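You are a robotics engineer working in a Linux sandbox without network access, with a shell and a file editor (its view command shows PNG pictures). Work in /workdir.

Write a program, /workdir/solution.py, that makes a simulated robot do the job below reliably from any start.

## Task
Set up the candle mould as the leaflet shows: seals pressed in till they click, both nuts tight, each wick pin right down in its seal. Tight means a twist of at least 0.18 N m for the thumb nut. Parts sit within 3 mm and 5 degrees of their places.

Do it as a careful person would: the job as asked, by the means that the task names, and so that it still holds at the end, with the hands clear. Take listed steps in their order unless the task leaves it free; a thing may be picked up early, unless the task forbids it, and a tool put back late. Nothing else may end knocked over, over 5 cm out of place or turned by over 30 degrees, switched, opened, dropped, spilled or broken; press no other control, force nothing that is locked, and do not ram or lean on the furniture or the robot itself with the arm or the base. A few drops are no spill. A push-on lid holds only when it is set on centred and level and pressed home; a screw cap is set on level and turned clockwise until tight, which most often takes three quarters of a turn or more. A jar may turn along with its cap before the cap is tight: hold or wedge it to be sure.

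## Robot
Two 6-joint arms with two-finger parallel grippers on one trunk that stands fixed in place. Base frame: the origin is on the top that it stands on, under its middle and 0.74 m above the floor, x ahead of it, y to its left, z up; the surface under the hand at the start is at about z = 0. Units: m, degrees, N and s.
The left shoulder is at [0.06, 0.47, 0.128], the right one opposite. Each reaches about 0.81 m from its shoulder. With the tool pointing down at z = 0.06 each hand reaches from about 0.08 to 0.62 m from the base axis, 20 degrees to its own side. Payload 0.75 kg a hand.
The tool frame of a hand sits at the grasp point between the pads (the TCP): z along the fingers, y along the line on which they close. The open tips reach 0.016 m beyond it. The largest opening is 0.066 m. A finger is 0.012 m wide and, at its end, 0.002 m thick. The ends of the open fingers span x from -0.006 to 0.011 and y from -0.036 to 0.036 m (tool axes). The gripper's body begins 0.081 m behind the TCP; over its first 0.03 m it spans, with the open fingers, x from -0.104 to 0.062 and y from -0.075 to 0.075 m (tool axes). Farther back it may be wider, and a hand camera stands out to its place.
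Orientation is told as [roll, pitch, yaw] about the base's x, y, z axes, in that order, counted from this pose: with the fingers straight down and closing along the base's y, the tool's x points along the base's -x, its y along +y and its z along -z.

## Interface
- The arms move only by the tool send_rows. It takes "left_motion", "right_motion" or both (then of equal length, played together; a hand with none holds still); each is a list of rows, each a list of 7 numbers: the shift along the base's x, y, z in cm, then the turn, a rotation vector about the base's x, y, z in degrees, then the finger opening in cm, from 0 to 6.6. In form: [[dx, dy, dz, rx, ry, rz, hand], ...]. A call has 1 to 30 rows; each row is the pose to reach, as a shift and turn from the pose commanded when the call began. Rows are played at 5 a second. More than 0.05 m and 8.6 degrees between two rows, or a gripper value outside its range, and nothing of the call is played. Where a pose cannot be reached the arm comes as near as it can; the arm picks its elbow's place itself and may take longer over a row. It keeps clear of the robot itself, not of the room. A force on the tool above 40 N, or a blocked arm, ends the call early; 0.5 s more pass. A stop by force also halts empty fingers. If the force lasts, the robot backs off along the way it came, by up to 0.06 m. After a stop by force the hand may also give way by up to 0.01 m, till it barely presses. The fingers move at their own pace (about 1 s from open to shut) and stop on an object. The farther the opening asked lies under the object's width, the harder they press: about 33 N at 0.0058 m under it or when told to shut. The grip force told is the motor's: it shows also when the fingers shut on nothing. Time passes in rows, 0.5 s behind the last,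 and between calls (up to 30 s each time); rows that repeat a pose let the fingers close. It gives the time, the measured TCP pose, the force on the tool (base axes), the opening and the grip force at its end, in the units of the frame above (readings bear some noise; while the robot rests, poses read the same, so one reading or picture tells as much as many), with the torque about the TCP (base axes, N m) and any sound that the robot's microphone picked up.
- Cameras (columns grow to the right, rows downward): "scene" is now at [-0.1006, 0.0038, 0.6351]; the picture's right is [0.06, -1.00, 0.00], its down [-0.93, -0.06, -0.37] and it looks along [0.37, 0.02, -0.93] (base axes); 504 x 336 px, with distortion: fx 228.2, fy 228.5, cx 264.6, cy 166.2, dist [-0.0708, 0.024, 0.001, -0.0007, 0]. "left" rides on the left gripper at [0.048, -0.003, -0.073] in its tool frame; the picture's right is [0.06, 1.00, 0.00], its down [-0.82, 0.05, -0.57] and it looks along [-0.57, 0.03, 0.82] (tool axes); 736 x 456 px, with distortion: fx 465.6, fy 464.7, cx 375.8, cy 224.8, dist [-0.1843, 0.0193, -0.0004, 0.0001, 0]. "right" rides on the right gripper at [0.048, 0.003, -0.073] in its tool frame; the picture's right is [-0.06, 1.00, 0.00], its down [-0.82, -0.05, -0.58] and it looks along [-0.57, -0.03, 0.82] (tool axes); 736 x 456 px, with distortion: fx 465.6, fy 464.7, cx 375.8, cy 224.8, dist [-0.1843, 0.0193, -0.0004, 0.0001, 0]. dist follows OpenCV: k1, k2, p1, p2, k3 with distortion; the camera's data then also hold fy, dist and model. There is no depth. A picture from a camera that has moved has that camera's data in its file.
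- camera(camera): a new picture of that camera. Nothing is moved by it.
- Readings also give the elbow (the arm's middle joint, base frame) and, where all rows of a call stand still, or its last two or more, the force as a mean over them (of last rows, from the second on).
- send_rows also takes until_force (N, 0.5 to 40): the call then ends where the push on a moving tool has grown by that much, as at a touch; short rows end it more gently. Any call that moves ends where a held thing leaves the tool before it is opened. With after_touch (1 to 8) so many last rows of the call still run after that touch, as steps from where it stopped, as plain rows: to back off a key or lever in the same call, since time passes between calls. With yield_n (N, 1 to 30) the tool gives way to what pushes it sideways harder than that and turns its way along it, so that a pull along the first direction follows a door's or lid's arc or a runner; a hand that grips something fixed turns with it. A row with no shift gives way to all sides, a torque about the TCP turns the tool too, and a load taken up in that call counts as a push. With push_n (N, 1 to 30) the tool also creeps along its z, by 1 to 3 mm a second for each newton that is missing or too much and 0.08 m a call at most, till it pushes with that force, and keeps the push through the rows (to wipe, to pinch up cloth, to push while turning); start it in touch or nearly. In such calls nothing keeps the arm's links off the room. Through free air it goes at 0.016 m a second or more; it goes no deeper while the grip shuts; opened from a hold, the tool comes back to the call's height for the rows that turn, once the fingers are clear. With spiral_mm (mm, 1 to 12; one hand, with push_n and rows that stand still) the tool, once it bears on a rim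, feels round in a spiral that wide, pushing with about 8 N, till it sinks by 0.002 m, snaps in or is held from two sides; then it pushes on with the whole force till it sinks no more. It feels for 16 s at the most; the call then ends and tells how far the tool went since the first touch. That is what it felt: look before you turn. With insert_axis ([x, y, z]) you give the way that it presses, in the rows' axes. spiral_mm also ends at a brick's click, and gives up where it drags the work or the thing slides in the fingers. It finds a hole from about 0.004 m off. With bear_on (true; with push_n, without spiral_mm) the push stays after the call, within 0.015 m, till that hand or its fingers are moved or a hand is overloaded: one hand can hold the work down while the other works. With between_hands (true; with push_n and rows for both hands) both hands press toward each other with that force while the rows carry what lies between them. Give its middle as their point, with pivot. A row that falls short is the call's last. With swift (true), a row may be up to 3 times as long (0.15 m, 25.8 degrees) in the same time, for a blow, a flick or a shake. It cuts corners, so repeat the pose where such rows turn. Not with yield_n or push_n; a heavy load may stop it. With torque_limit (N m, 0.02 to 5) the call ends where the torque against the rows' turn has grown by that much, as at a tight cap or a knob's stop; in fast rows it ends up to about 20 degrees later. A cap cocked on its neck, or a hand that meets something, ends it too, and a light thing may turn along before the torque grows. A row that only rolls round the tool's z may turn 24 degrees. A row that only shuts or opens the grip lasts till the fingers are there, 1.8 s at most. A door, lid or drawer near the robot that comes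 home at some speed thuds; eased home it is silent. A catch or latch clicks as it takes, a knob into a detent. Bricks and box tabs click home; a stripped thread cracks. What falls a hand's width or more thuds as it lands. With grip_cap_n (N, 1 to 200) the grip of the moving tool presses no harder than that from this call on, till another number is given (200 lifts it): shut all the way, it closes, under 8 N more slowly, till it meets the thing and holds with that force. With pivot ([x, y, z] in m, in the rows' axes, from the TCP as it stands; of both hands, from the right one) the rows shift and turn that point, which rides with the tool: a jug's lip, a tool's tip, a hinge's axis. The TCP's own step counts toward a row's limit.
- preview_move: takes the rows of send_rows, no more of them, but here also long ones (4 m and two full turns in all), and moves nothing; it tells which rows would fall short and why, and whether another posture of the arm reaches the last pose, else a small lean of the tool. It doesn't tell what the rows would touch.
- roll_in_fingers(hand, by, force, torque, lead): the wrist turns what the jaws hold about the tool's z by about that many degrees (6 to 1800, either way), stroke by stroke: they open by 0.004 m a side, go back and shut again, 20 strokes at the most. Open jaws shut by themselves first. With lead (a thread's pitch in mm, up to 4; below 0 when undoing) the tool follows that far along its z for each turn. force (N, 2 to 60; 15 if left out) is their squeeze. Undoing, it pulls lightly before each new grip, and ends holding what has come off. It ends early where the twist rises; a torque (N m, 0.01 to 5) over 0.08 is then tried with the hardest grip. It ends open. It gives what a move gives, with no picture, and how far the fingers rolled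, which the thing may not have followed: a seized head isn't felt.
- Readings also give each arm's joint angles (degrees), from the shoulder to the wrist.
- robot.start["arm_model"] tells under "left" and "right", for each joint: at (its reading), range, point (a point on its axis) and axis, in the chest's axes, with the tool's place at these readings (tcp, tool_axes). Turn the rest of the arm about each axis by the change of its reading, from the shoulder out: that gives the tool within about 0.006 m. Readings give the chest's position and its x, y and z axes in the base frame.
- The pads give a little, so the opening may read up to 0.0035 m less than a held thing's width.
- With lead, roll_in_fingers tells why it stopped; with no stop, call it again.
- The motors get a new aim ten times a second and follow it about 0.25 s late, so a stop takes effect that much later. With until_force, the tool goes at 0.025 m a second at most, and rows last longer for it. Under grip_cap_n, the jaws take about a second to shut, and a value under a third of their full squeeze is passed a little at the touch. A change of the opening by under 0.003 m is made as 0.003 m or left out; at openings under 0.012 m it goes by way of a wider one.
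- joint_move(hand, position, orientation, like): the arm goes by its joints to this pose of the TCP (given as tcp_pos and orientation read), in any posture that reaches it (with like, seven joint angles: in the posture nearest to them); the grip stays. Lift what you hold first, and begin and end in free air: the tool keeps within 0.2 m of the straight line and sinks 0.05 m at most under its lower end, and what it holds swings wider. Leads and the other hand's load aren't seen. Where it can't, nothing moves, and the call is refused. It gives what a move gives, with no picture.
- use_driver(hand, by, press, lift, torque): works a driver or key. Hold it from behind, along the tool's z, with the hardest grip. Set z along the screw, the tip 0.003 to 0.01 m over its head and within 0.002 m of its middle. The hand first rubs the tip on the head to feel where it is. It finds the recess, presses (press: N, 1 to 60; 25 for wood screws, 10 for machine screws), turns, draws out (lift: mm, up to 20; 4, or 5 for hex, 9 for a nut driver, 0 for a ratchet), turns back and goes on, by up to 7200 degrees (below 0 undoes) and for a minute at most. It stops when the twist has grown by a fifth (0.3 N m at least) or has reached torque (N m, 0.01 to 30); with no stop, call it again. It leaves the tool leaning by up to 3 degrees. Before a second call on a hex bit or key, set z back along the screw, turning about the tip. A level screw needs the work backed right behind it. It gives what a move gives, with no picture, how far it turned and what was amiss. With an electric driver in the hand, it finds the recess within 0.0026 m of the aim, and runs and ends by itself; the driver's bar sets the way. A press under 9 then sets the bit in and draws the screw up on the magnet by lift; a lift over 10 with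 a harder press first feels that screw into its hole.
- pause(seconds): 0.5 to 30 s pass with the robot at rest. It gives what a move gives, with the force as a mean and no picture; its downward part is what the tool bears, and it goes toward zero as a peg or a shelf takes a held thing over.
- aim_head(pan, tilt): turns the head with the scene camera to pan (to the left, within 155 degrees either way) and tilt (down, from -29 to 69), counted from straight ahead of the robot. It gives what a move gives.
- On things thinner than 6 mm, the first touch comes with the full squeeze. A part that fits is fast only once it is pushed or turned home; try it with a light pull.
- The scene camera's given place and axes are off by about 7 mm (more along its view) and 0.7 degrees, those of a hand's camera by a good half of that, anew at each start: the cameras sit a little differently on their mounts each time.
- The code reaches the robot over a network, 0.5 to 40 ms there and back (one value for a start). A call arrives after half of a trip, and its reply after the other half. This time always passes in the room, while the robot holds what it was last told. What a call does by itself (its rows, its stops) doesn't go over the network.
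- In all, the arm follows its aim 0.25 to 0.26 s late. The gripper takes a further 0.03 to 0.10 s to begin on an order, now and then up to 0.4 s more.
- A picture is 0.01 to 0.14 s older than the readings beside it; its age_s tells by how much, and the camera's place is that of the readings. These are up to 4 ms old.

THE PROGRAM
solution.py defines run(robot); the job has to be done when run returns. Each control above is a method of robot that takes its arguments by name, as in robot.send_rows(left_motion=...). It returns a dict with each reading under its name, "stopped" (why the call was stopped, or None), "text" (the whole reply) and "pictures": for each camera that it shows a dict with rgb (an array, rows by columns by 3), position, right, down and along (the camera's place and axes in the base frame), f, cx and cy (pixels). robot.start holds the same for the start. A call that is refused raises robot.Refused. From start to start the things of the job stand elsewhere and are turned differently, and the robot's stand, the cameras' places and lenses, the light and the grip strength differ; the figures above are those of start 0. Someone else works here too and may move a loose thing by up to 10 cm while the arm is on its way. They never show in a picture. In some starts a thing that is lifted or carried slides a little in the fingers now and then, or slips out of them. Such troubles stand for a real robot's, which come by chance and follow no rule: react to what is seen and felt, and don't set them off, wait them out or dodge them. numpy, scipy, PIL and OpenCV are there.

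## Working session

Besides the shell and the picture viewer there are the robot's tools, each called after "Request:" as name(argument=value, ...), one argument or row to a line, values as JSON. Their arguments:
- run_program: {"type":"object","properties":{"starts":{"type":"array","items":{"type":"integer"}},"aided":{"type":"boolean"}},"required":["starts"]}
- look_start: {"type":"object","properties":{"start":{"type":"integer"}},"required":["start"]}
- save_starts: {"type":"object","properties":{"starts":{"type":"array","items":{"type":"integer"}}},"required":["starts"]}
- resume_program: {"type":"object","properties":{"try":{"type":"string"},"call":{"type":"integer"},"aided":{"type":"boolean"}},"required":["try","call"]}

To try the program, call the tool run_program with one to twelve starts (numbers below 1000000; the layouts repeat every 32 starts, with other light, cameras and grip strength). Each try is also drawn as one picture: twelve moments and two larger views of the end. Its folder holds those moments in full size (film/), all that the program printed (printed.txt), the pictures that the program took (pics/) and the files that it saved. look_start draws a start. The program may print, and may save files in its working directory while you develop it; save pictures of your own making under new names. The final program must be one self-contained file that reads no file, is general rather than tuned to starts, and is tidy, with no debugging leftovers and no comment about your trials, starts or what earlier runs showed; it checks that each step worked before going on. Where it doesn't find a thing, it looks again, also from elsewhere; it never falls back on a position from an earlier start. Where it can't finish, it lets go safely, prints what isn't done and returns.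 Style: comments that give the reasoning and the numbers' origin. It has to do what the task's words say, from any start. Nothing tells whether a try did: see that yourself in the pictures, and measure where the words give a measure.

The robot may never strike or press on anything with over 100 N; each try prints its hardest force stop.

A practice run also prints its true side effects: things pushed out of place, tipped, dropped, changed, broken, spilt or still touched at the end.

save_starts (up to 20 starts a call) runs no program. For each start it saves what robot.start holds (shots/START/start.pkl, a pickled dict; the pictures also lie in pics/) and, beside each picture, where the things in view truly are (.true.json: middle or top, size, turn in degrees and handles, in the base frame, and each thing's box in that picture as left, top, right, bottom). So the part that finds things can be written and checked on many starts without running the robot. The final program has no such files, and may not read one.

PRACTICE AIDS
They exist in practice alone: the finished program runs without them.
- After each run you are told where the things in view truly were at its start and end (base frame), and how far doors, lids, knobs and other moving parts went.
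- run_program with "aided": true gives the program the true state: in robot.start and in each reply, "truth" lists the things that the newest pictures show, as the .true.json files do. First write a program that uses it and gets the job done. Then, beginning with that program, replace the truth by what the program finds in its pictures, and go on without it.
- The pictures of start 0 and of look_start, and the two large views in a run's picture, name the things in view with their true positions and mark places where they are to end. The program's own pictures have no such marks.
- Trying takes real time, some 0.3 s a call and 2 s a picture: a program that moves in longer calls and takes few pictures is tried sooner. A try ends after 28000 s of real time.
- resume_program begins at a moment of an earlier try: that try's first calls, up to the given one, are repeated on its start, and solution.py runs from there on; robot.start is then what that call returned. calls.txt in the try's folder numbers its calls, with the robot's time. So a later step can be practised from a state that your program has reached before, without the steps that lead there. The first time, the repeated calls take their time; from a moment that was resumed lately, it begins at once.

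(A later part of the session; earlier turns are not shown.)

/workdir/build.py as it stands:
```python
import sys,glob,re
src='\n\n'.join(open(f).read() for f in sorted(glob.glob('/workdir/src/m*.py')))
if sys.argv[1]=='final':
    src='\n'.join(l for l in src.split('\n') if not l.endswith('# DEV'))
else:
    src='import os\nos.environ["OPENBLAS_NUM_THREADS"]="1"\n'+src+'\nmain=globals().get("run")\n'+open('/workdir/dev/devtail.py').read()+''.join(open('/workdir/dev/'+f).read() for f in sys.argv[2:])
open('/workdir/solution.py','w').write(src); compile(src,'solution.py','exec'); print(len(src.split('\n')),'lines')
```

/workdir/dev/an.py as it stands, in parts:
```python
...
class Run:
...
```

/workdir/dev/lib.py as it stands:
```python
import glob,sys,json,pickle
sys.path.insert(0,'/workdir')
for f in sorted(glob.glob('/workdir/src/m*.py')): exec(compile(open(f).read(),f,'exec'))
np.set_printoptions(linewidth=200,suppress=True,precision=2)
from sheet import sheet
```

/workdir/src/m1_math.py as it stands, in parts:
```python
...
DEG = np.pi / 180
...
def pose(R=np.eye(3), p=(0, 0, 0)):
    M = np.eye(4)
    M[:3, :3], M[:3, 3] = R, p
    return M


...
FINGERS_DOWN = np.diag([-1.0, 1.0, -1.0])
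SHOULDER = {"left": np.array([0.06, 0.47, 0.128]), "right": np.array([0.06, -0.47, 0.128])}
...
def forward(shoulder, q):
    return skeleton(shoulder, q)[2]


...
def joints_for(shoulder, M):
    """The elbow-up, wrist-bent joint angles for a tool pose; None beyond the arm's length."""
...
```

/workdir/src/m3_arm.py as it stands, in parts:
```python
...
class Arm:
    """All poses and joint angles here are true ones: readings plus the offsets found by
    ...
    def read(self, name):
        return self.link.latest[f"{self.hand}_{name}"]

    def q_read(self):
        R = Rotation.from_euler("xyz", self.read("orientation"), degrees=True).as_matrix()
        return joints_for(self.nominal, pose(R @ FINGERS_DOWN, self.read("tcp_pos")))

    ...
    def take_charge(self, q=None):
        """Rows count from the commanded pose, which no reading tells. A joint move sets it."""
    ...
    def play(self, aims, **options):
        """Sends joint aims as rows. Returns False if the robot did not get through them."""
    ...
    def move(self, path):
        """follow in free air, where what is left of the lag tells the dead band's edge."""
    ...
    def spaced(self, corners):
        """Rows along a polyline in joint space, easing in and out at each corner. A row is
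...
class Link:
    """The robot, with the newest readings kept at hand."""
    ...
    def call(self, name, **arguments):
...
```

```bash
cd /workdir; head -28 runs/022_start3/printed.txt
```

```text
[0.57 0.27 0.22]
rest     6.0 q [ 0.26  0.2   0.05  0.02 -0.1  -0.16] lag [-0.12 -0.45 -0.95 -0.17 -0.11  0.26] [-14.1, 4.6, -4.1]
sh-1.7   7.0 q [ 0.22  0.16 -0.37 -0.07 -0.02  0.16] lag [-0.08 -2.11 -0.53 -0.08 -0.19 -0.06] [9.9, -4.1, -0.7]
  pause  8.0 q [ 0.23  0.19 -0.5  -0.1   0.08  0.26] lag [-0.09 -2.14 -0.4  -0.05 -0.3  -0.16] [5.7, -3.0, -3.9]
  pause  9.0 q [ 0.26  0.09 -0.36 -0.13 -0.04  0.29] lag [-0.12 -2.03 -0.54 -0.02 -0.17 -0.19] [5.1, -2.3, -4.3]
  pause  10.0 q [ 0.23  0.08 -0.44 -0.02  0.02  0.25] lag [-0.09 -2.02 -0.45 -0.12 -0.24 -0.15] [5.2, -1.6, -2.8]
sh+1.7   10.9 q [ 0.21  0.04 -0.13 -0.02 -0.36  0.16] lag [-0.07 -0.29 -0.76 -0.13  0.14 -0.06] [7.2, -1.7, 6.6]
  pause  11.9 q [ 0.21  0.   -0.   -0.02 -0.45  0.17] lag [-0.07 -0.25 -0.89 -0.13  0.23 -0.07] [5.1, -2.2, 5.0]
  pause  13.0 q [ 0.21 -0.01  0.05 -0.02 -0.49  0.17] lag [-0.07 -0.24 -0.95 -0.13  0.28 -0.07] [5.9, -2.4, 4.5]
  pause  14.0 q [ 0.24  0.04  0.   -0.13 -0.47  0.21] lag [-0.1  -0.29 -0.9  -0.02  0.25 -0.11] [5.0, -1.7, 4.9]
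sh-1.7   14.9 q [ 0.24 -0.2  -0.02 -0.07 -0.42  0.18] lag [-0.1  -1.75 -0.88 -0.07  0.21 -0.08] [12.0, -4.5, 0.3]
  rows   15.8 q [ 0.24 -0.27  0.04 -0.1  -0.51  0.19] lag [-0.1  -1.68 -0.93 -0.05  0.29 -0.09] [11.7, -4.1, 0.5]
  rows   16.8 q [ 0.21 -0.27 -0.07 -0.09 -0.4   0.15] lag [-0.07 -1.68 -0.82 -0.06  0.18 -0.05] [11.7, -3.5, 1.3]
  rows   17.7 q [ 0.2  -0.29 -0.08 -0.09 -0.37  0.14] lag [-0.06 -1.66 -0.81 -0.06  0.16 -0.04] [10.6, -3.3, 1.6]
sh+1.7   18.6 q [ 0.17  0.18 -0.36 -0.15 -0.14  0.03] lag [-0.03 -0.43 -0.54  0.01 -0.08  0.07] [-17.7, 7.0, -8.2]
  rows   19.5 q [ 0.17  0.18 -0.39 -0.15 -0.11  0.03] lag [-0.03 -0.43 -0.51  0.01 -0.1   0.07] [-16.1, 7.2, -8.2]
  rows   20.4 q [ 0.17  0.23 -0.48 -0.15 -0.06  0.02] lag [-0.03 -0.47 -0.42  0.   -0.15  0.08] [-16.1, 6.1, -7.0]
  rows   21.3 q [ 0.16  0.24 -0.5  -0.15 -0.06  0.  ] lag [-0.02 -0.48 -0.4   0.   -0.16  0.1 ] [-15.0, 4.7, -6.2]
sh-1.7x6 23.3 q [ 0.16  0.22 -0.82 -0.1   0.06 -0.02] lag [-0.02 -2.17 -0.08 -0.05 -0.28  0.12] [10.0, -4.3, -0.3]
  pause  24.3 q [ 0.16  0.24 -0.9  -0.1   0.13 -0.03] lag [-0.02 -2.18  0.01 -0.05 -0.35  0.13] [9.9, -3.5, 0.3]
sh+1.7x6 26.2 q [ 0.16  0.25 -0.15 -0.05 -0.55 -0.06] lag [-0.02 -0.49 -0.75 -0.09  0.33  0.16] [0.8, -0.2, 0.5]
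  pause  27.2 q [ 0.17  0.2  -0.05 -0.05 -0.59 -0.05] lag [-0.03 -0.45 -0.84 -0.09  0.38  0.15] [0.0, 0.5, 1.0]
wr+.5    28.1 q [ 0.17  0.22 -0.04 -0.13 -0.1  -0.05] lag [-0.03 -0.47 -0.86 -0.02  0.38  0.15] [-6.5, 1.8, -2.4]
  pause  29.1 q [ 0.18  0.21 -0.04 -0.13  0.33 -0.05] lag [-0.04 -0.46 -0.86 -0.01 -0.04  0.15] [-16.6, 5.4, -7.7]
wr+.5    30.1 q [ 0.18  0.21 -0.01 -0.13  0.3  -0.05] lag [-0.04 -0.46 -0.89 -0.01  0.48  0.15] [7.2, -2.4, 4.9]
  pause  31.1 q [ 0.18  0.2   0.02 -0.13  0.28 -0.05] lag [-0.04 -0.45 -0.91 -0.01  0.5   0.15] [5.9, -1.5, 5.0]
wr-.5    32.0 q [ 0.16  0.34 -0.41 -0.12  0.56 -0.1 ] lag [-0.02 -0.59 -0.49 -0.02 -0.28  0.2 ] [-19.2, 6.1, -8.2]
  pause  33.0 q [ 0.16  0.4  -0.53 -0.12  0.63 -0.09] lag [-0.02 -0.65 -0.37 -0.02 -0.34  0.19] [-18.2, 7.3, -8.3]
```

```bash
cd /workdir/dev; cat > s4.py <<'E'
from an import *
np.set_printoptions(linewidth=250,suppress=True,precision=2,floatmode='fixed',sign=' ')
r=Run(sys.argv[1])
for i,(name,k,R) in enumerate(r.log[3:],3):
    Rm=Rotation.from_euler("xyz",R['left_orientation'],degrees=True).as_matrix()
    q=joints_for(pose(p=SHOULDER['left']),pose(Rm@FINGERS_DOWN,R['left_tcp_pos']))/DEG
    j=np.array(R['left_joint angles'])[[0,1,3,4,5,6]]*(-1,1,1,-1,1,-1)
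    print(i,name[:5],R['time'],j,q-j,R['left_tcp_pos'],R['left_orientation'],R['left_elbow'],np.round(k['left_motion'][-1][:6],2) if 'left_motion' in k else '')
E
python3 s4.py 022_start3
```

```text
3 pause 6.0 [-19.80  30.30  49.90  -4.90  85.10  13.90] [ 0.06 -0.10  0.15 -0.08 -0.20 -0.06] [0.571, 0.2683, 0.2158] [-1.3, -15.6, -33.6] [0.2511, 0.4011, 0.3571] 
4 send_ 7.0 [-19.80  30.20  49.60  -5.00  85.00  14.30] [ 0.02 -0.04  0.03 -0.07 -0.02 -0.14] [0.5714, 0.2674, 0.2187] [-1.2, -16.0, -34.0] [0.25, 0.402, 0.3569] [-0.30  0.11  1.63 -0.58 -1.60  0.00]
5 pause 8.0 [-19.80  30.10  49.60  -5.00  85.00  14.30] [ 0.03  0.09 -0.10 -0.10  0.08 -0.04] [0.5714, 0.2674, 0.2191] [-1.2, -16.0, -34.1] [0.2499, 0.4018, 0.3579] 
6 pause 9.0 [-19.80  30.10  49.60  -5.00  85.00  14.30] [ 0.06 -0.01  0.04 -0.13 -0.04 -0.01] [0.5714, 0.2676, 0.2194] [-1.2, -16.1, -34.1] [0.2499, 0.4018, 0.3579] 
7 pause 10.0 [-19.80  30.10  49.60  -5.00  85.00  14.30] [ 0.03 -0.02 -0.04 -0.02  0.02 -0.05] [0.5714, 0.2677, 0.2199] [-1.1, -16.1, -34.1] [0.2499, 0.4018, 0.3579] 
8 send_ 10.9 [-19.80  30.10  49.90  -5.00  84.70  14.30] [ 0.01 -0.06 -0.03 -0.02 -0.06 -0.14] [0.5718, 0.2674, 0.2187] [-1.1, -16.2, -34.0] [0.2499, 0.4018, 0.3579] [ 0.30 -0.11 -1.63  0.58  1.60 -0.00]
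9 pause 11.9 [-19.80  30.10  49.90  -5.10  84.70  14.30] [ 0.01 -0.10  0.10  0.08 -0.15 -0.13] [0.5717, 0.2674, 0.2184] [-1.1, -16.2, -34.0] [0.2499, 0.4018, 0.3579] 
10 pause 13.0 [-19.80  30.10  49.90  -5.10  84.60  14.30] [ 0.01 -0.11  0.15  0.08 -0.09 -0.13] [0.5717, 0.2674, 0.2182] [-1.1, -16.2, -34.0] [0.2499, 0.4018, 0.3579] 
11 pause 14.0 [-19.80  30.10  49.90  -5.10  84.60  14.30] [ 0.04 -0.06  0.10 -0.03 -0.07 -0.09] [0.5718, 0.2673, 0.218] [-1.2, -16.2, -34.0] [0.2499, 0.4018, 0.3579] 
12 send_ 14.9 [-19.80  29.80  50.00  -5.10  84.60  14.20] [ 0.04  0.00 -0.02  0.03 -0.02 -0.02] [0.5714, 0.2676, 0.2204] [-1.1, -16.4, -34.0] [0.2489, 0.4018, 0.359] [-0.30  0.11  1.63 -0.58 -1.60  0.00]
13 send_ 15.8 [-19.80  29.80  49.90  -5.10  84.60  14.20] [ 0.04 -0.07  0.14  0.00 -0.11 -0.01] [0.5714, 0.2675, 0.2208] [-1.1, -16.5, -34.0] [0.2489, 0.4018, 0.359] [ 0.00  0.00  0.00  0.00  0.00  0.00]
14 send_ 16.8 [-19.80  29.70  49.90  -5.10  84.60  14.20] [ 0.01  0.03  0.03  0.01  0.00 -0.05] [0.5712, 0.2673, 0.2214] [-1.1, -16.5, -34.0] [0.2489, 0.4018, 0.359] [ 0.00  0.00  0.00  0.00  0.00  0.00]
15 send_ 17.7 [-19.80  29.70  49.90  -5.10  84.60  14.20] [ 0.00  0.01  0.02  0.01  0.03 -0.06] [0.5711, 0.2673, 0.2216] [-1.1, -16.5, -34.0] [0.2489, 0.4018, 0.359] [ 0.00  0.00  0.00  0.00  0.00  0.00]
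16 send_ 18.6 [-19.80  30.20  49.60  -5.10  84.90  14.00] [-0.03 -0.02  0.04 -0.05 -0.04  0.03] [0.5715, 0.2666, 0.2186] [-1.3, -16.1, -33.9] [0.2501, 0.401, 0.3571] [ 0.30 -0.11 -1.63  0.58  1.60 -0.00]
17 send_ 19.5 [-19.80  30.20  49.50  -5.10  85.00  14.00] [-0.03 -0.02  0.11 -0.05 -0.11  0.03] [0.5715, 0.2666, 0.2187] [-1.3, -16.1, -33.9] [0.2511, 0.401, 0.357] [ 0.00  0.00  0.00  0.00  0.00  0.00]
18 send_ 20.4 [-19.80  30.30  49.50  -5.10  85.00  14.00] [-0.03 -0.07  0.02 -0.05 -0.06  0.02] [0.5716, 0.2665, 0.2188] [-1.3, -16.1, -33.9] [0.2511, 0.401, 0.357] [ 0.00  0.00  0.00  0.00  0.00  0.00]
19 send_ 21.3 [-19.80  30.30  49.50  -5.10  85.00  14.00] [-0.04 -0.06  0.00 -0.05 -0.06  0.00] [0.5716, 0.2664, 0.2188] [-1.3, -16.1, -33.9] [0.2511, 0.401, 0.357] [ 0.00  0.00  0.00  0.00  0.00  0.00]
20 send_ 23.3 [-19.80  30.30  49.10  -5.10  85.20  14.00] [-0.04 -0.08  0.08  0.00 -0.14 -0.02] [0.572, 0.2665, 0.2208] [-1.2, -16.3, -33.9] [0.2511, 0.401, 0.357] [-0.30  0.11  1.63 -0.58 -1.60  0.00]
21 pause 24.3 [-19.80  30.20  49.00  -5.10  85.20  14.00] [-0.04  0.04  0.10  0.00 -0.07 -0.03] [0.572, 0.2665, 0.2211] [-1.2, -16.3, -33.9] [0.25, 0.4009, 0.3569] 
22 send_ 26.2 [-19.80  30.20  50.00  -5.00  84.40  14.00] [-0.04  0.05 -0.15 -0.05  0.05 -0.06] [0.5725, 0.2665, 0.217] [-1.2, -16.2, -33.8] [0.25, 0.4009, 0.3569] [ 0.30 -0.11 -1.63  0.58  1.60 -0.00]
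23 pause 27.2 [-19.80  30.20  50.00  -5.00  84.40  14.00] [-0.03  0.00 -0.05 -0.05  0.01 -0.05] [0.5724, 0.2666, 0.2169] [-1.2, -16.2, -33.8] [0.25, 0.4009, 0.3569] 
24 send_ 28.1 [-19.80  30.20  50.00  -5.20  84.90  14.00] [-0.03  0.02 -0.04  0.07  0.00 -0.05] [0.5707, 0.2669, 0.2162] [-1.4, -15.7, -33.8] [0.25, 0.4009, 0.3569] [-0.16  0.06 -0.05  0.18  0.47 -0.04]
25 pause 29.1 [-19.80  30.20  50.00  -5.10  85.40  14.00] [-0.02  0.01 -0.04 -0.03 -0.07 -0.05] [0.5694, 0.2675, 0.2159] [-1.5, -15.3, -33.8] [0.25, 0.4009, 0.3569] 
26 send_ 30.1 [-19.80  30.20  50.00  -5.10  85.40  14.00] [-0.02  0.01 -0.01 -0.03 -0.10 -0.05] [0.5694, 0.2675, 0.2158] [-1.5, -15.3, -33.8] [0.25, 0.4009, 0.3569] [-0.16  0.06 -0.05  0.18  0.47 -0.04]
27 pause 31.1 [-19.80  30.20  50.00  -5.10  85.40  14.00] [-0.02  0.00  0.02 -0.03 -0.12 -0.05] [0.5694, 0.2675, 0.2157] [-1.5, -15.3, -33.8] [0.25, 0.4009, 0.3569] 
28 send_ 32.0 [-19.80  30.40  49.50  -5.10  85.60  14.00] [-0.04 -0.06  0.09 -0.02 -0.04 -0.10] [0.5696, 0.2672, 0.2167] [-1.5, -15.3, -33.8] [0.251, 0.4012, 0.357] [ 0.16 -0.06  0.05 -0.18 -0.47  0.04]
29 pause 33.0 [-19.80  30.40  49.50  -5.10  85.60  14.00] [-0.04  0.00 -0.03 -0.02  0.03 -0.09] [0.5698, 0.2672, 0.2168] [-1.5, -15.3, -33.8] [0.251, 0.4012, 0.357] 
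30 send_ 33.9 [-19.80  30.40  49.50  -5.10  85.30  14.00] [-0.03 -0.00 -0.02 -0.03 -0.08 -0.08] [0.5711, 0.2668, 0.2172] [-1.4, -15.7, -33.8] [0.251, 0.4012, 0.357] [ 0.16 -0.06  0.05 -0.18 -0.47  0.04]
31 pause 35.0 [-19.80  30.40  49.50  -5.10  85.20  14.00] [-0.07  0.04 -0.09  0.08  0.02 -0.13] [0.5713, 0.2667, 0.2172] [-1.3, -15.7, -33.8] [0.251, 0.4012, 0.357] 
32 send_ 35.9 [-19.80  30.40  50.10  -5.00  85.00  14.00] [-0.06 -0.03  0.12 -0.03 -0.11 -0.06] [0.5704, 0.2671, 0.2132] [-1.4, -15.3, -33.8] [0.251, 0.4012, 0.357] [-0.22  0.08 -0.61  0.34  0.94  0.00]
33 pause 36.9 [-19.80  30.40  50.10  -5.00  85.00  14.00] [-0.07  0.06  0.02  0.00  0.00 -0.08] [0.5704, 0.2671, 0.2129] [-1.4, -15.2, -33.8] [0.251, 0.4012, 0.357] 
34 send_ 37.8 [-19.80  30.50  50.80  -5.00  85.00  14.00] [-0.03 -0.03  0.06 -0.04 -0.03  0.01] [0.5688, 0.2679, 0.2083] [-1.6, -14.5, -33.8] [0.2509, 0.4011, 0.3561] [-0.23  0.08 -0.61  0.34  0.94  0.00]
35 pause 38.8 [-19.80  30.50  50.90  -5.00  85.00  14.00] [-0.04 -0.02  0.02 -0.01 -0.00  0.00] [0.5686, 0.268, 0.2078] [-1.6, -14.4, -33.8] [0.2509, 0.4011, 0.3561] 
36 send_ 39.8 [-19.80  30.50  50.50  -5.00  85.10  14.00] [-0.03 -0.03  0.12 -0.09 -0.08 -0.00] [0.5692, 0.2676, 0.2097] [-1.6, -14.7, -33.8] [0.252, 0.401, 0.3561] [ 0.23 -0.08  0.61 -0.34 -0.94 -0.00]
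37 pause 40.8 [-19.80  30.50  50.50  -5.00  85.10  14.00] [-0.04  0.02  0.00 -0.08 -0.01 -0.01] [0.5693, 0.2675, 0.2099] [-1.6, -14.7, -33.8] [0.252, 0.401, 0.3561] 
38 send_ 41.7 [-19.80  30.50  49.60  -5.10  85.20  14.00] [-0.03  0.03  0.04 -0.08 -0.06 -0.05] [0.5711, 0.2666, 0.215] [-1.5, -15.5, -33.8] [0.252, 0.401, 0.3561] [ 0.22 -0.08  0.61 -0.34 -0.94 -0.00]
39 pause 42.7 [-19.80  30.60  49.60  -5.10  85.20  14.00] [-0.01 -0.11  0.08 -0.10 -0.16 -0.03] [0.5713, 0.2666, 0.2152] [-1.5, -15.6, -33.8] [0.252, 0.401, 0.3561] 
40 send_ 43.6 [-19.80  31.20  47.90  -5.10  85.90  14.00] [-0.02  0.02 -0.05 -0.07  0.03 -0.03] [0.5737, 0.2658, 0.2185] [-1.4, -15.8, -33.9] [0.2541, 0.3999, 0.3539] [ 0.27 -0.10  0.16  0.02 -0.01 -0.09]
41 pause 44.6 [-19.80  31.20  47.80  -5.10  86.00  14.00] [-0.01  0.05 -0.03 -0.07 -0.02 -0.03] [0.5738, 0.2658, 0.2186] [-1.4, -15.8, -33.9] [0.2541, 0.3999, 0.3539] 
42 pause 45.6 [-19.80  31.20  47.80  -5.10  86.00  14.00] [-0.01  0.08 -0.08 -0.07 -0.00 -0.03] [0.5739, 0.2658, 0.2186] [-1.4, -15.8, -33.9] [0.2541, 0.3999, 0.3539] 
43 send_ 46.6 [-19.80  32.50  45.40  -5.10  87.20  14.00] [-0.06 -0.15  0.14 -0.01 -0.21 -0.09] [0.577, 0.2644, 0.2205] [-1.3, -15.9, -34.0] [0.2591, 0.3981, 0.349] [ 0.26 -0.10  0.15  0.02 -0.01 -0.09]
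44 pause 47.6 [-19.80  32.50  45.30  -5.10  87.20  14.00] [-0.05 -0.11  0.15 -0.01 -0.16 -0.09] [0.5771, 0.2644, 0.2206] [-1.3, -15.9, -34.0] [0.2591, 0.3981, 0.349] 
45 pause 48.6 [-19.80  32.50  45.30  -5.10  87.20  14.00] [-0.05 -0.10  0.12 -0.01 -0.14 -0.09] [0.5771, 0.2644, 0.2207] [-1.3, -15.9, -34.0] [0.2591, 0.3981, 0.349] 
```

```bash
cd /workdir/dev; cat > x1.py <<'E'

def main(robot):
    link=Link(robot); arm=Arm(link,'left')
    arm.take_charge()
    q=np.array([-20,30,50,-5,85,14.])*DEG
    arm.move(arm.spaced([arm.q(),q]))
    def J(): return np.array(arm.read('joint angles'))[[0,1,3,4,5,6]]*(-1,1,1,-1,1,-1)
    def run_(name,d,n,hold=1):
        d=np.array(d)*DEG; L=[]
        for k in range(n):
            arm.play([arm.aim+d]*(1+hold)); L.append(arm.aim/DEG-(J()+arm.q_read()/DEG)/2)
        L=np.array(L); print(name)
        for j in np.nonzero(d)[0].tolist()+[j for j in (1,2,4) if not d[j]]: print('  lag',j,' '.join('%5.2f'%v for v in L[:,j]))
    run_('rest',(0,0,0,0,0,0),3)
    run_('wr+.1',(0,0,0,0,.1,0),14); run_('wr-.1',(0,0,0,0,-.1,0),14)
    run_('waist+.05',(.05,0,0,0,0,0),14); run_('waist-.05',(-.05,0,0,0,0,0),14)
    run_('j4+.1',(0,0,0,.1,0,0),12)
    run_('rad+',(0,.1,-.2,0,.1,0),16); run_('rad-',(0,-.1,.2,0,-.1,0),16)
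    run_('sh-.25',(0,-.25,0,0,0,0),14); run_('sh+.25',(0,.25,0,0,0,0),14)
    run_('el+.15',(0,0,.15,0,0,0),14)
E
cd ..; python3 build.py dev x1.py
```

```text
2083 lines
```

Request:
run_program(
  starts=[3],
)

```text
start 3: the program ran to its end; ended at 137 s after 147 calls; force stops 0; side effects: none; picture: runs/023_start3/film.png
truly, at the start (base frame, m): small mould tube middle [0.186, -0.037, 0.038], turned 42.0 degrees; medium mould tube middle [0.362, 0.322, 0.038], turned -71.0 degrees; large mould tube middle [0.504, 0.338, 0.038], turned -180.0 degrees; pouring pan middle [0.093, -0.201, 0.011], turned -63.0 degrees; wick bridge middle [0.332, -0.279, 0.008], turned -75.0 degrees; wick pin middle [0.436, 0.284, 0.072], turned -90.0 degrees; wick pin middle [0.436, 0.24, 0.072], turned -90.0 degrees; wick pin middle [0.436, 0.194, 0.072], turned -90.0 degrees; small seal middle [0.366, 0.173, 0.014], turned -88.0 degrees; medium seal middle [0.278, 0.397, 0.014], turned 4.0 degrees; large seal middle [0.257, 0.154, 0.014], turned 137.0 degrees; thumb nut middle [0.432, -0.175, 0.008], turned 72.0 degrees; thumb nut middle [0.407, -0.365, 0.008], turned -162.0 degrees; mould base middle [0.305, -0.03, 0.076], turned -90.0 degrees; mould leaflet middle [0.604, 0.032, 0.133], turned -89.0 degrees
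truly, at the end (base frame, m): small mould tube middle [0.186, -0.037, 0.038], turned 42.0 degrees; medium mould tube middle [0.362, 0.322, 0.038], turned -71.0 degrees; large mould tube middle [0.504, 0.338, 0.038], turned -180.0 degrees; pouring pan middle [0.093, -0.201, 0.011], turned -63.0 degrees; wick bridge middle [0.332, -0.279, 0.008], turned -75.0 degrees; wick pin middle [0.436, 0.284, 0.072], turned -90.0 degrees; wick pin middle [0.436, 0.24, 0.072], turned -90.0 degrees; wick pin middle [0.436, 0.194, 0.072], turned -90.0 degrees; small seal middle [0.366, 0.173, 0.014], turned -88.0 degrees; medium seal middle [0.278, 0.397, 0.014], turned 4.0 degrees; large seal middle [0.257, 0.154, 0.014], turned 137.0 degrees; thumb nut middle [0.432, -0.175, 0.008], turned 72.0 degrees; thumb nut middle [0.407, -0.365, 0.008], turned -162.0 degrees; mould base middle [0.305, -0.03, 0.076], turned -90.0 degrees; mould leaflet middle [0.604, 0.032, 0.133], turned -89.0 degrees
 0.30  0.34
  lag 1 -0.80 -0.81 -0.81 -0.83 -0.85 -0.83 -0.82 -0.82 -0.81 -0.81 -0.82 -0.82 -0.86 -0.87
  lag 2 -0.35 -0.34 -0.34 -0.30 -0.27 -0.29 -0.32 -0.34 -0.36 -0.46 -0.47 -0.47 -0.39 -0.37
  lag 4 -0.35 -0.34 -0.34 -0.37 -0.39 -0.07 -0.05  0.02  0.03  0.08  0.14  0.14  0.06  0.04
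waist-.05
  lag 0  0.27  0.21  0.11  0.06  0.01 -0.04 -0.08 -0.08 -0.13 -0.16 -0.19 -0.17 -0.22 -0.28
  lag 1 -0.88 -0.88 -0.88 -0.88 -0.88 -0.88 -0.87 -0.83 -0.83 -0.82 -0.80 -0.81 -0.83 -0.93
  lag 2 -0.35 -0.36 -0.36 -0.36 -0.36 -0.36 -0.38 -0.54 -0.57 -0.67 -0.68 -0.35 -0.25  0.14
  lag 4 -0.02 -0.01 -0.01 -0.01 -0.01 -0.01  0.01  0.12  0.15  0.25  0.24 -0.44 -0.47 -0.60
j4+.1
  lag 3  0.05  0.15 -0.12 -0.06  0.04  0.15  0.19  0.29 -0.00  0.10  0.20  0.30
  lag 1 -0.95 -0.95 -0.89 -0.95 -0.94 -0.92 -0.96 -0.90 -0.91 -0.90 -0.90 -0.90
  lag 2  0.23  0.23  0.07 -0.11 -0.17 -0.23 -0.17 -0.37 -0.40 -0.42 -0.42 -0.42
  lag 4 -0.63 -0.63 -0.23 -0.19 -0.18 -0.05 -0.12  0.03  0.01  0.02  0.02  0.02
rad+
  lag 1 -0.79 -0.69 -0.60 -0.50 -0.41 -0.32 -0.37 -0.45 -0.38 -0.52 -0.70 -0.60 -0.52 -0.42 -0.33 -0.31
  lag 2 -0.64 -0.79 -0.96 -1.16 -1.34 -1.50 -0.81 -0.70 -0.89 -0.55 -0.06 -0.26 -0.43 -0.59 -0.77 -0.87
  lag 4  0.15  0.25  0.33  0.43  0.51  0.59 -0.02 -0.10 -0.04 -0.18 -0.44 -0.34 -0.26 -0.14 -0.05  0.02
rad-
  lag 1 -0.42 -0.53 -0.65 -0.80 -0.89 -0.97 -1.04 -1.13 -1.27 -1.34 -1.44 -1.52 -1.65 -1.75 -1.75 -1.85
  lag 2 -0.63 -0.35 -0.13  0.07  0.26  0.01  0.14  0.26  0.52  0.12  0.26  0.43  0.32  0.36  0.07 -0.29
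  lag 4 -0.10 -0.27 -0.38 -0.48 -0.57 -0.49 -0.45 -0.52 -0.70 -0.44 -0.53 -0.62 -0.58 -0.62 -0.28 -0.16
sh-.25
  lag 1 -1.77 -1.96 -1.53 -1.72 -1.67 -1.88 -2.09 -1.75 -1.99 -2.10 -2.24 -1.94 -2.16 -2.42
  lag 2 -0.64 -0.67 -0.83 -0.91 -0.90 -0.85 -0.33 -0.52 -0.51 -0.45 -0.01 -0.04 -0.06 -0.00
  lag 4  0.10 -0.13  0.16  0.23  0.02 -0.02 -0.37  0.03  0.02 -0.12 -0.63 -0.35 -0.45 -0.49
sh+.25
  lag 1 -1.97 -1.51 -1.19 -0.96 -0.68 -0.43 -0.22  0.03 -0.04 -0.05 -0.22 -0.24 -0.30 -0.77
  lag 2 -0.12 -1.03 -1.06 -1.00 -1.14 -1.11 -0.98 -0.99 -0.95 -0.98 -0.90 -0.94 -0.79  0.03
  lag 4 -0.27  0.43  0.45  0.21  0.42  0.13  0.09  0.30  0.18  0.15 -0.01  0.05  0.00 -0.53
el+.15
  lag 2  0.17 -0.21 -0.43 -0.20 -0.03 -0.19 -0.57 -0.42 -0.63 -0.87 -0.73 -0.83 -0.66 -0.51
  lag 1 -0.77 -0.73 -0.74 -0.73 -0.75 -0.74 -0.73 -0.73 -0.71 -0.71 -0.71 -0.73 -0.75 -0.75
  lag 4 -0.52 -0.07  0.26 -0.47 -0.48 -0.19  0.03  0.03  0.37  0.46  0.47  0.34  0.27  0.22
real 110 cpu 2 calls 148
```

```bash
cd /workdir; cat runs/023_start3/printed.txt
```

```text
rest
  lag 1 -0.40 -0.42 -0.45
  lag 2 -0.98 -0.88 -0.83
  lag 4 -0.21 -0.18 -0.20
wr+.1
  lag 4 -0.12  0.17  0.25  0.36  0.46  0.57  0.03  0.04  0.15  0.12  0.22  0.33  0.45 -0.20
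  lag 1 -0.52 -0.48 -0.49 -0.50 -0.50 -0.49 -0.54 -0.54 -0.54 -0.56 -0.56 -0.61 -0.60 -0.75
  lag 2 -0.80 -0.88 -0.86 -0.86 -0.86 -0.88 -0.70 -0.62 -0.63 -0.60 -0.60 -0.61 -0.65 -0.28
wr-.1
  lag 4 -0.31 -0.42 -0.03 -0.12 -0.22 -0.34 -0.38 -0.35 -0.43 -0.24 -0.27 -0.37 -0.27 -0.36
  lag 1 -0.76 -0.76 -0.74 -0.73 -0.73 -0.75 -0.76 -0.79 -0.78 -0.75 -0.73 -0.80 -0.81 -0.80
  lag 2 -0.25 -0.24 -0.40 -0.41 -0.41 -0.37 -0.23 -0.18 -0.20 -0.32 -0.36 -0.34 -0.32 -0.34
waist+.05
  lag 0 -0.01  0.04  0.09  0.14  0.19  0.25  0.30  0.34  0.39  0.33  0.26  0.31  0.30  0.34
  lag 1 -0.80 -0.81 -0.81 -0.83 -0.85 -0.83 -0.82 -0.82 -0.81 -0.81 -0.82 -0.82 -0.86 -0.87
  lag 2 -0.35 -0.34 -0.34 -0.30 -0.27 -0.29 -0.32 -0.34 -0.36 -0.46 -0.47 -0.47 -0.39 -0.37
  lag 4 -0.35 -0.34 -0.34 -0.37 -0.39 -0.07 -0.05  0.02  0.03  0.08  0.14  0.14  0.06  0.04
waist-.05
  lag 0  0.27  0.21  0.11  0.06  0.01 -0.04 -0.08 -0.08 -0.13 -0.16 -0.19 -0.17 -0.22 -0.28
  lag 1 -0.88 -0.88 -0.88 -0.88 -0.88 -0.88 -0.87 -0.83 -0.83 -0.82 -0.80 -0.81 -0.83 -0.93
  lag 2 -0.35 -0.36 -0.36 -0.36 -0.36 -0.36 -0.38 -0.54 -0.57 -0.67 -0.68 -0.35 -0.25  0.14
  lag 4 -0.02 -0.01 -0.01 -0.01 -0.01 -0.01  0.01  0.12  0.15  0.25  0.24 -0.44 -0.47 -0.60
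j4+.1
  lag 3  0.05  0.15 -0.12 -0.06  0.04  0.15  0.19  0.29 -0.00  0.10  0.20  0.30
  lag 1 -0.95 -0.95 -0.89 -0.95 -0.94 -0.92 -0.96 -0.90 -0.91 -0.90 -0.90 -0.90
  lag 2  0.23  0.23  0.07 -0.11 -0.17 -0.23 -0.17 -0.37 -0.40 -0.42 -0.42 -0.42
  lag 4 -0.63 -0.63 -0.23 -0.19 -0.18 -0.05 -0.12  0.03  0.01  0.02  0.02  0.02
rad+
  lag 1 -0.79 -0.69 -0.60 -0.50 -0.41 -0.32 -0.37 -0.45 -0.38 -0.52 -0.70 -0.60 -0.52 -0.42 -0.33 -0.31
  lag 2 -0.64 -0.79 -0.96 -1.16 -1.34 -1.50 -0.81 -0.70 -0.89 -0.55 -0.06 -0.26 -0.43 -0.59 -0.77 -0.87
  lag 4  0.15  0.25  0.33  0.43  0.51  0.59 -0.02 -0.10 -0.04 -0.18 -0.44 -0.34 -0.26 -0.14 -0.05  0.02
rad-
  lag 1 -0.42 -0.53 -0.65 -0.80 -0.89 -0.97 -1.04 -1.13 -1.27 -1.34 -1.44 -1.52 -1.65 -1.75 -1.75 -1.85
  lag 2 -0.63 -0.35 -0.13  0.07  0.26  0.01  0.14  0.26  0.52  0.12  0.26  0.43  0.32  0.36  0.07 -0.29
  lag 4 -0.10 -0.27 -0.38 -0.48 -0.57 -0.49 -0.45 -0.52 -0.70 -0.44 -0.53 -0.62 -0.58 -0.62 -0.28 -0.16
sh-.25
  lag 1 -1.77 -1.96 -1.53 -1.72 -1.67 -1.88 -2.09 -1.75 -1.99 -2.10 -2.24 -1.94 -2.16 -2.42
  lag 2 -0.64 -0.67 -0.83 -0.91 -0.90 -0.85 -0.33 -0.52 -0.51 -0.45 -0.01 -0.04 -0.06 -0.00
  lag 4  0.10 -0.13  0.16  0.23  0.02 -0.02 -0.37  0.03  0.02 -0.12 -0.63 -0.35 -0.45 -0.49
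sh+.25
  lag 1 -1.97 -1.51 -1.19 -0.96 -0.68 -0.43 -0.22  0.03 -0.04 -0.05 -0.22 -0.24 -0.30 -0.77
  lag 2 -0.12 -1.03 -1.06 -1.00 -1.14 -1.11 -0.98 -0.99 -0.95 -0.98 -0.90 -0.94 -0.79  0.03
  lag 4 -0.27  0.43  0.45  0.21  0.42  0.13  0.09  0.30  0.18  0.15 -0.01  0.05  0.00 -0.53
el+.15
  lag 2  0.17 -0.21 -0.43 -0.20 -0.03 -0.19 -0.57 -0.42 -0.63 -0.87 -0.73 -0.83 -0.66 -0.51
  lag 1 -0.77 -0.73 -0.74 -0.73 -0.75 -0.74 -0.73 -0.73 -0.71 -0.71 -0.71 -0.73 -0.75 -0.75
  lag 4 -0.52 -0.07  0.26 -0.47 -0.48 -0.19  0.03  0.03  0.37  0.46  0.47  0.34  0.27  0.22
real 110 cpu 2 calls 148
```

```bash
cd /workdir/dev; cat > x1.py <<'E'

def main(robot):
    link=Link(robot); arm=Arm(link,'left')
    arm.take_charge()
    q=np.array([-20,30,50,-5,85,14.])*DEG
    arm.move(arm.spaced([arm.q(),q]))
    def J(): return np.array(arm.read('joint angles'))[[0,1,3,4,5,6]]*(-1,1,1,-1,1,-1)
    def jm(aim):
        M = forward(arm.nominal, aim)
        angles = Rotation.from_matrix(M[:3, :3] @ FINGERS_DOWN).as_euler("xyz", degrees=True)
        link.call("joint_move", hand='left', position=M[:3, 3].tolist(), orientation=angles.tolist()); arm.aim=aim
    e=np.array([0,0,0,0,0,1.5])*DEG
    def dither(aim): arm.play([aim+e,aim-e,aim+e,aim,aim])
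    def run_(how,name,d,n):
        d=np.array(d)*DEG; L=[]; t=link.latest['time']
        for k in range(n):
            how(arm.aim+d); L.append(arm.aim/DEG-(J()+arm.q_read()/DEG)/2)
        L=np.array(L); print(how.__name__,name,'%.1f s'%((link.latest['time']-t)/n))
        for j in np.nonzero(d)[0].tolist()+[j for j in (1,2,4) if not d[j]]: print('  lag',j,' '.join('%5.2f'%v for v in L[:,j]))
    for how in (jm,dither):
        run_(how,'wr+.1',(0,0,0,0,.1,0),10); run_(how,'wr-.1',(0,0,0,0,-.1,0),10)
        run_(how,'waist+.05',(.05,0,0,0,0,0),10); run_(how,'waist-.05',(-.05,0,0,0,0,0),10)
        run_(how,'rad+',(0,.1,-.2,0,.1,0),10); run_(how,'rad-',(0,-.1,.2,0,-.1,0),10)
        run_(how,'sh-.25',(0,-.25,0,0,0,0),10); run_(how,'sh+.25',(0,.25,0,0,0,0),10)
E
cd ..; python3 build.py dev x1.py
```

```text
2087 lines
```

Request:
run_program(
  starts=[3],
)

```text
start 3: the program ran to its end; ended at 183 s after 162 calls; force stops 0; side effects: none; picture: runs/024_start3/film.png
truly, at the start (base frame, m): small mould tube middle [0.186, -0.037, 0.038], turned 42.0 degrees; medium mould tube middle [0.362, 0.322, 0.038], turned -71.0 degrees; large mould tube middle [0.504, 0.338, 0.038], turned -180.0 degrees; pouring pan middle [0.093, -0.201, 0.011], turned -63.0 degrees; wick bridge middle [0.332, -0.279, 0.008], turned -75.0 degrees; wick pin middle [0.436, 0.284, 0.072], turned -90.0 degrees; wick pin middle [0.436, 0.24, 0.072], turned -90.0 degrees; wick pin middle [0.436, 0.194, 0.072], turned -90.0 degrees; small seal middle [0.366, 0.173, 0.014], turned -88.0 degrees; medium seal middle [0.278, 0.397, 0.014], turned 4.0 degrees; large seal middle [0.257, 0.154, 0.014], turned 137.0 degrees; thumb nut middle [0.432, -0.175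, 0.008], turned 72.0 degrees; thumb nut middle [0.407, -0.365, 0.008], turned -162.0 degrees; mould base middle [0.305, -0.03, 0.076], turned -90.0 degrees; mould leaflet middle [0.604, 0.032, 0.133], turned -89.0 degrees
truly, at the end (base frame, m): small mould tube middle [0.186, -0.037, 0.038], turned 42.0 degrees; medium mould tube middle [0.362, 0.322, 0.038], turned -71.0 degrees; large mould tube middle [0.504, 0.338, 0.038], turned -180.0 degrees; pouring pan middle [0.093, -0.201, 0.011], turned -63.0 degrees; wick bridge middle [0.332, -0.279, 0.008], turned -75.0 degrees; wick pin middle [0.436, 0.284, 0.072], turned -90.0 degrees; wick pin middle [0.436, 0.24, 0.072], turned -90.0 degrees; wick pin middle [0.436, 0.194, 0.072], turned -90.0 degrees; small seal middle [0.366, 0.173, 0.014], turned -88.0 degrees; medium seal middle [0.278, 0.397, 0.014], turned 4.0 degrees; large seal middle [0.257, 0.154, 0.014], turned 137.0 degrees; thumb nut middle [0.432, -0.175, 0.008], turned 72.0 degrees; thumb nut middle [0.407, -0.365, 0.008], turned -162.0 degrees; mould base middle [0.305, -0.03, 0.076], turned -90.0 degrees; mould leaflet middle [0.604, 0.032, 0.133], turned -89.0 degrees
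56 -0.76 -0.59 -0.38 -0.20  0.02 -0.13
  lag 4  0.49  0.39  0.28  0.18  0.26  0.18  0.01 -0.03 -0.19 -0.20
jm sh-.25 0.7 s
  lag 1 -1.34 -1.55 -1.81 -2.03 -1.98 -2.14 -1.76 -1.99 -1.98 -2.20
  lag 2 -0.17 -0.28 -0.28 -0.21 -0.56 -0.54 -0.58 -0.58 -0.53 -0.28
  lag 4 -0.23 -0.07 -0.01 -0.37 -0.06 -0.07  0.16  0.14 -0.08 -0.36
jm sh+.25 0.7 s
  lag 1 -1.90 -1.62 -1.38 -1.13 -0.85 -0.60 -0.35 -0.39 -0.31 -0.44
  lag 2 -0.23 -0.64 -0.82 -0.65 -0.69 -0.68 -0.68 -0.68 -0.56 -0.60
  lag 4 -0.46  0.22  0.34 -0.00  0.07 -0.04 -0.04  0.09 -0.02 -0.10
dither wr+.1 1.5 s
  lag 4 -0.04 -0.05 -0.06  0.22 -0.17 -0.03 -0.04 -0.05 -0.10 -0.48
  lag 1 -0.64 -0.65 -0.74 -0.74 -0.73 -0.72 -0.74 -0.74 -0.74 -0.91
  lag 2 -0.63 -0.55 -0.51 -0.89 -0.41 -0.51 -0.43 -0.31 -0.32  0.08
dither wr-.1 1.5 s
  lag 4 -0.34 -0.15  0.30 -0.20  0.01 -0.10 -0.17 -0.35 -0.41 -0.21
  lag 1 -0.89 -0.91 -0.91 -0.94 -0.91 -0.93 -0.92 -0.91 -0.93 -0.94
  lag 2  0.03 -0.14 -0.71 -0.47 -0.52 -0.48 -0.33 -0.25 -0.22 -0.41
dither waist+.05 1.5 s
  lag 0  0.06  0.11  0.17  0.12  0.10  0.16  0.21  0.15  0.08  0.13
  lag 1 -0.97 -0.90 -0.94 -0.91 -0.94 -0.94 -0.96 -0.95 -0.94 -0.95
  lag 2  0.03 -0.29 -0.41 -0.27 -0.60 -0.34 -0.08 -0.22 -0.63 -0.61
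  lag 4 -0.51  0.04 -0.01 -0.16 -0.12 -0.16 -0.20 -0.08  0.17  0.00
dither waist-.05 1.5 s
  lag 0  0.08  0.02 -0.01 -0.08 -0.12 -0.15 -0.21 -0.15 -0.02 -0.07
  lag 1 -0.94 -0.94 -0.94 -0.97 -0.99 -0.90 -0.91 -0.92 -0.91 -0.92
  lag 2 -0.22 -0.43 -0.40 -0.68 -0.61 -0.42 -0.38 -0.58 -0.75 -0.66
  lag 4 -0.19  0.12 -0.15  0.20  0.05 -0.24 -0.07 -0.06  0.17  0.13
dither rad+ 1.5 s
  lag 1 -0.85 -0.76 -0.76 -0.66 -0.62 -0.72 -0.74 -0.74 -0.68 -0.61
  lag 2 -0.03 -0.22 -0.09 -0.30 -0.20 -0.20 -0.25 -0.20 -0.15 -0.34
  lag 4 -0.37 -0.29 -0.44 -0.29 -0.43 -0.08 -0.25 -0.40 -0.52 -0.21
dither rad- 1.5 s
  lag 1 -0.94 -1.02 -1.13 -1.23 -1.31 -1.34 -1.42 -1.55 -1.56 -1.66
  lag 2  0.20 -0.71 -0.49 -0.29 -0.21 -0.16 -0.52 -0.25 -0.38 -0.37
  lag 4 -0.62  0.13 -0.09 -0.40 -0.40 -0.25  0.13 -0.13 -0.06 -0.06
dither sh-.25 1.5 s
  lag 1 -1.79 -1.95 -2.09 -1.94 -1.92 -1.76 -1.89 -1.69 -1.72 -1.87
  lag 2 -0.59 -0.22 -0.20 -0.22 -0.36 -0.50 -0.44 -0.85 -0.38 -0.35
  lag 4  0.09 -0.38 -0.17 -0.09  0.05  0.03 -0.10  0.43 -0.07 -0.05
dither sh+.25 1.5 s
  lag 1 -1.48 -1.23 -0.96 -0.67 -0.67 -0.55 -0.48 -0.82 -0.60 -0.43
  lag 2 -0.67 -0.64 -1.04 -1.09 -0.31 -0.24 -0.28 -0.04 -0.23 -0.38
  lag 4  0.15  0.04  0.31  0.29 -0.29 -0.25 -0.22 -0.47 -0.06 -0.04
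real 161 cpu 3 calls 163
```

```bash
cd /workdir; head -40 runs/024_start3/printed.txt
```

```text
jm wr+.1 0.7 s
  lag 4  0.07  0.09  0.18  0.29  0.40 -0.04 -0.01  0.09  0.19  0.29
  lag 1 -0.49 -0.52 -0.52 -0.52 -0.52 -0.57 -0.58 -0.58 -0.58 -0.58
  lag 2 -0.86 -0.74 -0.73 -0.73 -0.75 -0.67 -0.65 -0.65 -0.64 -0.64
jm wr-.1 0.7 s
  lag 4  0.20  0.09 -0.06 -0.18 -0.29 -0.42 -0.53 -0.52 -0.63 -0.74
  lag 1 -0.58 -0.59 -0.62 -0.63 -0.64 -0.66 -0.67 -0.62 -0.63 -0.87
  lag 2 -0.66 -0.65 -0.62 -0.58 -0.52 -0.47 -0.45 -0.54 -0.53  0.01
jm waist+.05 0.7 s
  lag 0  0.08  0.13  0.17  0.22  0.21  0.25  0.29  0.26  0.27  0.24
  lag 1 -0.86 -0.83 -0.92 -0.92 -0.94 -0.93 -0.93 -0.93 -0.96 -0.89
  lag 2 -0.08 -0.15 -0.09 -0.09 -0.08 -0.09 -0.09 -0.12 -0.08 -0.18
  lag 4 -0.39 -0.25 -0.32 -0.32 -0.33 -0.32 -0.32 -0.29 -0.31 -0.27
jm waist-.05 0.7 s
  lag 0  0.19  0.14  0.09  0.03 -0.03 -0.08 -0.13 -0.16 -0.20 -0.14
  lag 1 -0.90 -0.90 -0.90 -0.90 -0.90 -0.91 -0.91 -0.94 -0.93 -0.98
  lag 2 -0.15 -0.15 -0.15 -0.17 -0.16 -0.15 -0.15 -0.64 -0.67 -0.54
  lag 4 -0.28 -0.28 -0.28 -0.26 -0.28 -0.33 -0.33  0.15  0.22  0.14
jm rad+ 0.7 s
  lag 1 -0.88 -0.79 -0.64 -0.54 -0.45 -0.34 -0.24 -0.17 -0.15 -0.05
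  lag 2 -0.80 -0.97 -1.22 -1.41 -1.58 -1.20 -1.39 -1.49 -1.29 -1.49
  lag 4  0.25  0.33  0.52  0.61  0.70  0.51  0.55  0.63  0.51  0.62
jm rad- 0.7 s
  lag 1 -0.17 -0.28 -0.44 -0.55 -0.57 -0.67 -0.80 -0.90 -1.02 -1.05
  lag 2 -1.21 -1.00 -0.77 -0.56 -0.76 -0.59 -0.38 -0.20  0.02 -0.13
  lag 4  0.49  0.39  0.28  0.18  0.26  0.18  0.01 -0.03 -0.19 -0.20
jm sh-.25 0.7 s
  lag 1 -1.34 -1.55 -1.81 -2.03 -1.98 -2.14 -1.76 -1.99 -1.98 -2.20
  lag 2 -0.17 -0.28 -0.28 -0.21 -0.56 -0.54 -0.58 -0.58 -0.53 -0.28
  lag 4 -0.23 -0.07 -0.01 -0.37 -0.06 -0.07  0.16  0.14 -0.08 -0.36
jm sh+.25 0.7 s
  lag 1 -1.90 -1.62 -1.38 -1.13 -0.85 -0.60 -0.35 -0.39 -0.31 -0.44
  lag 2 -0.23 -0.64 -0.82 -0.65 -0.69 -0.68 -0.68 -0.68 -0.56 -0.60
  lag 4 -0.46  0.22  0.34 -0.00  0.07 -0.04 -0.04  0.09 -0.02 -0.10
dither wr+.1 1.5 s
  lag 4 -0.04 -0.05 -0.06  0.22 -0.17 -0.03 -0.04 -0.05 -0.10 -0.48
  lag 1 -0.64 -0.65 -0.74 -0.74 -0.73 -0.72 -0.74 -0.74 -0.74 -0.91
  lag 2 -0.63 -0.55 -0.51 -0.89 -0.41 -0.51 -0.43 -0.31 -0.32  0.08
dither wr-.1 1.5 s
  lag 4 -0.34 -0.15  0.30 -0.20  0.01 -0.10 -0.17 -0.35 -0.41 -0.21
```

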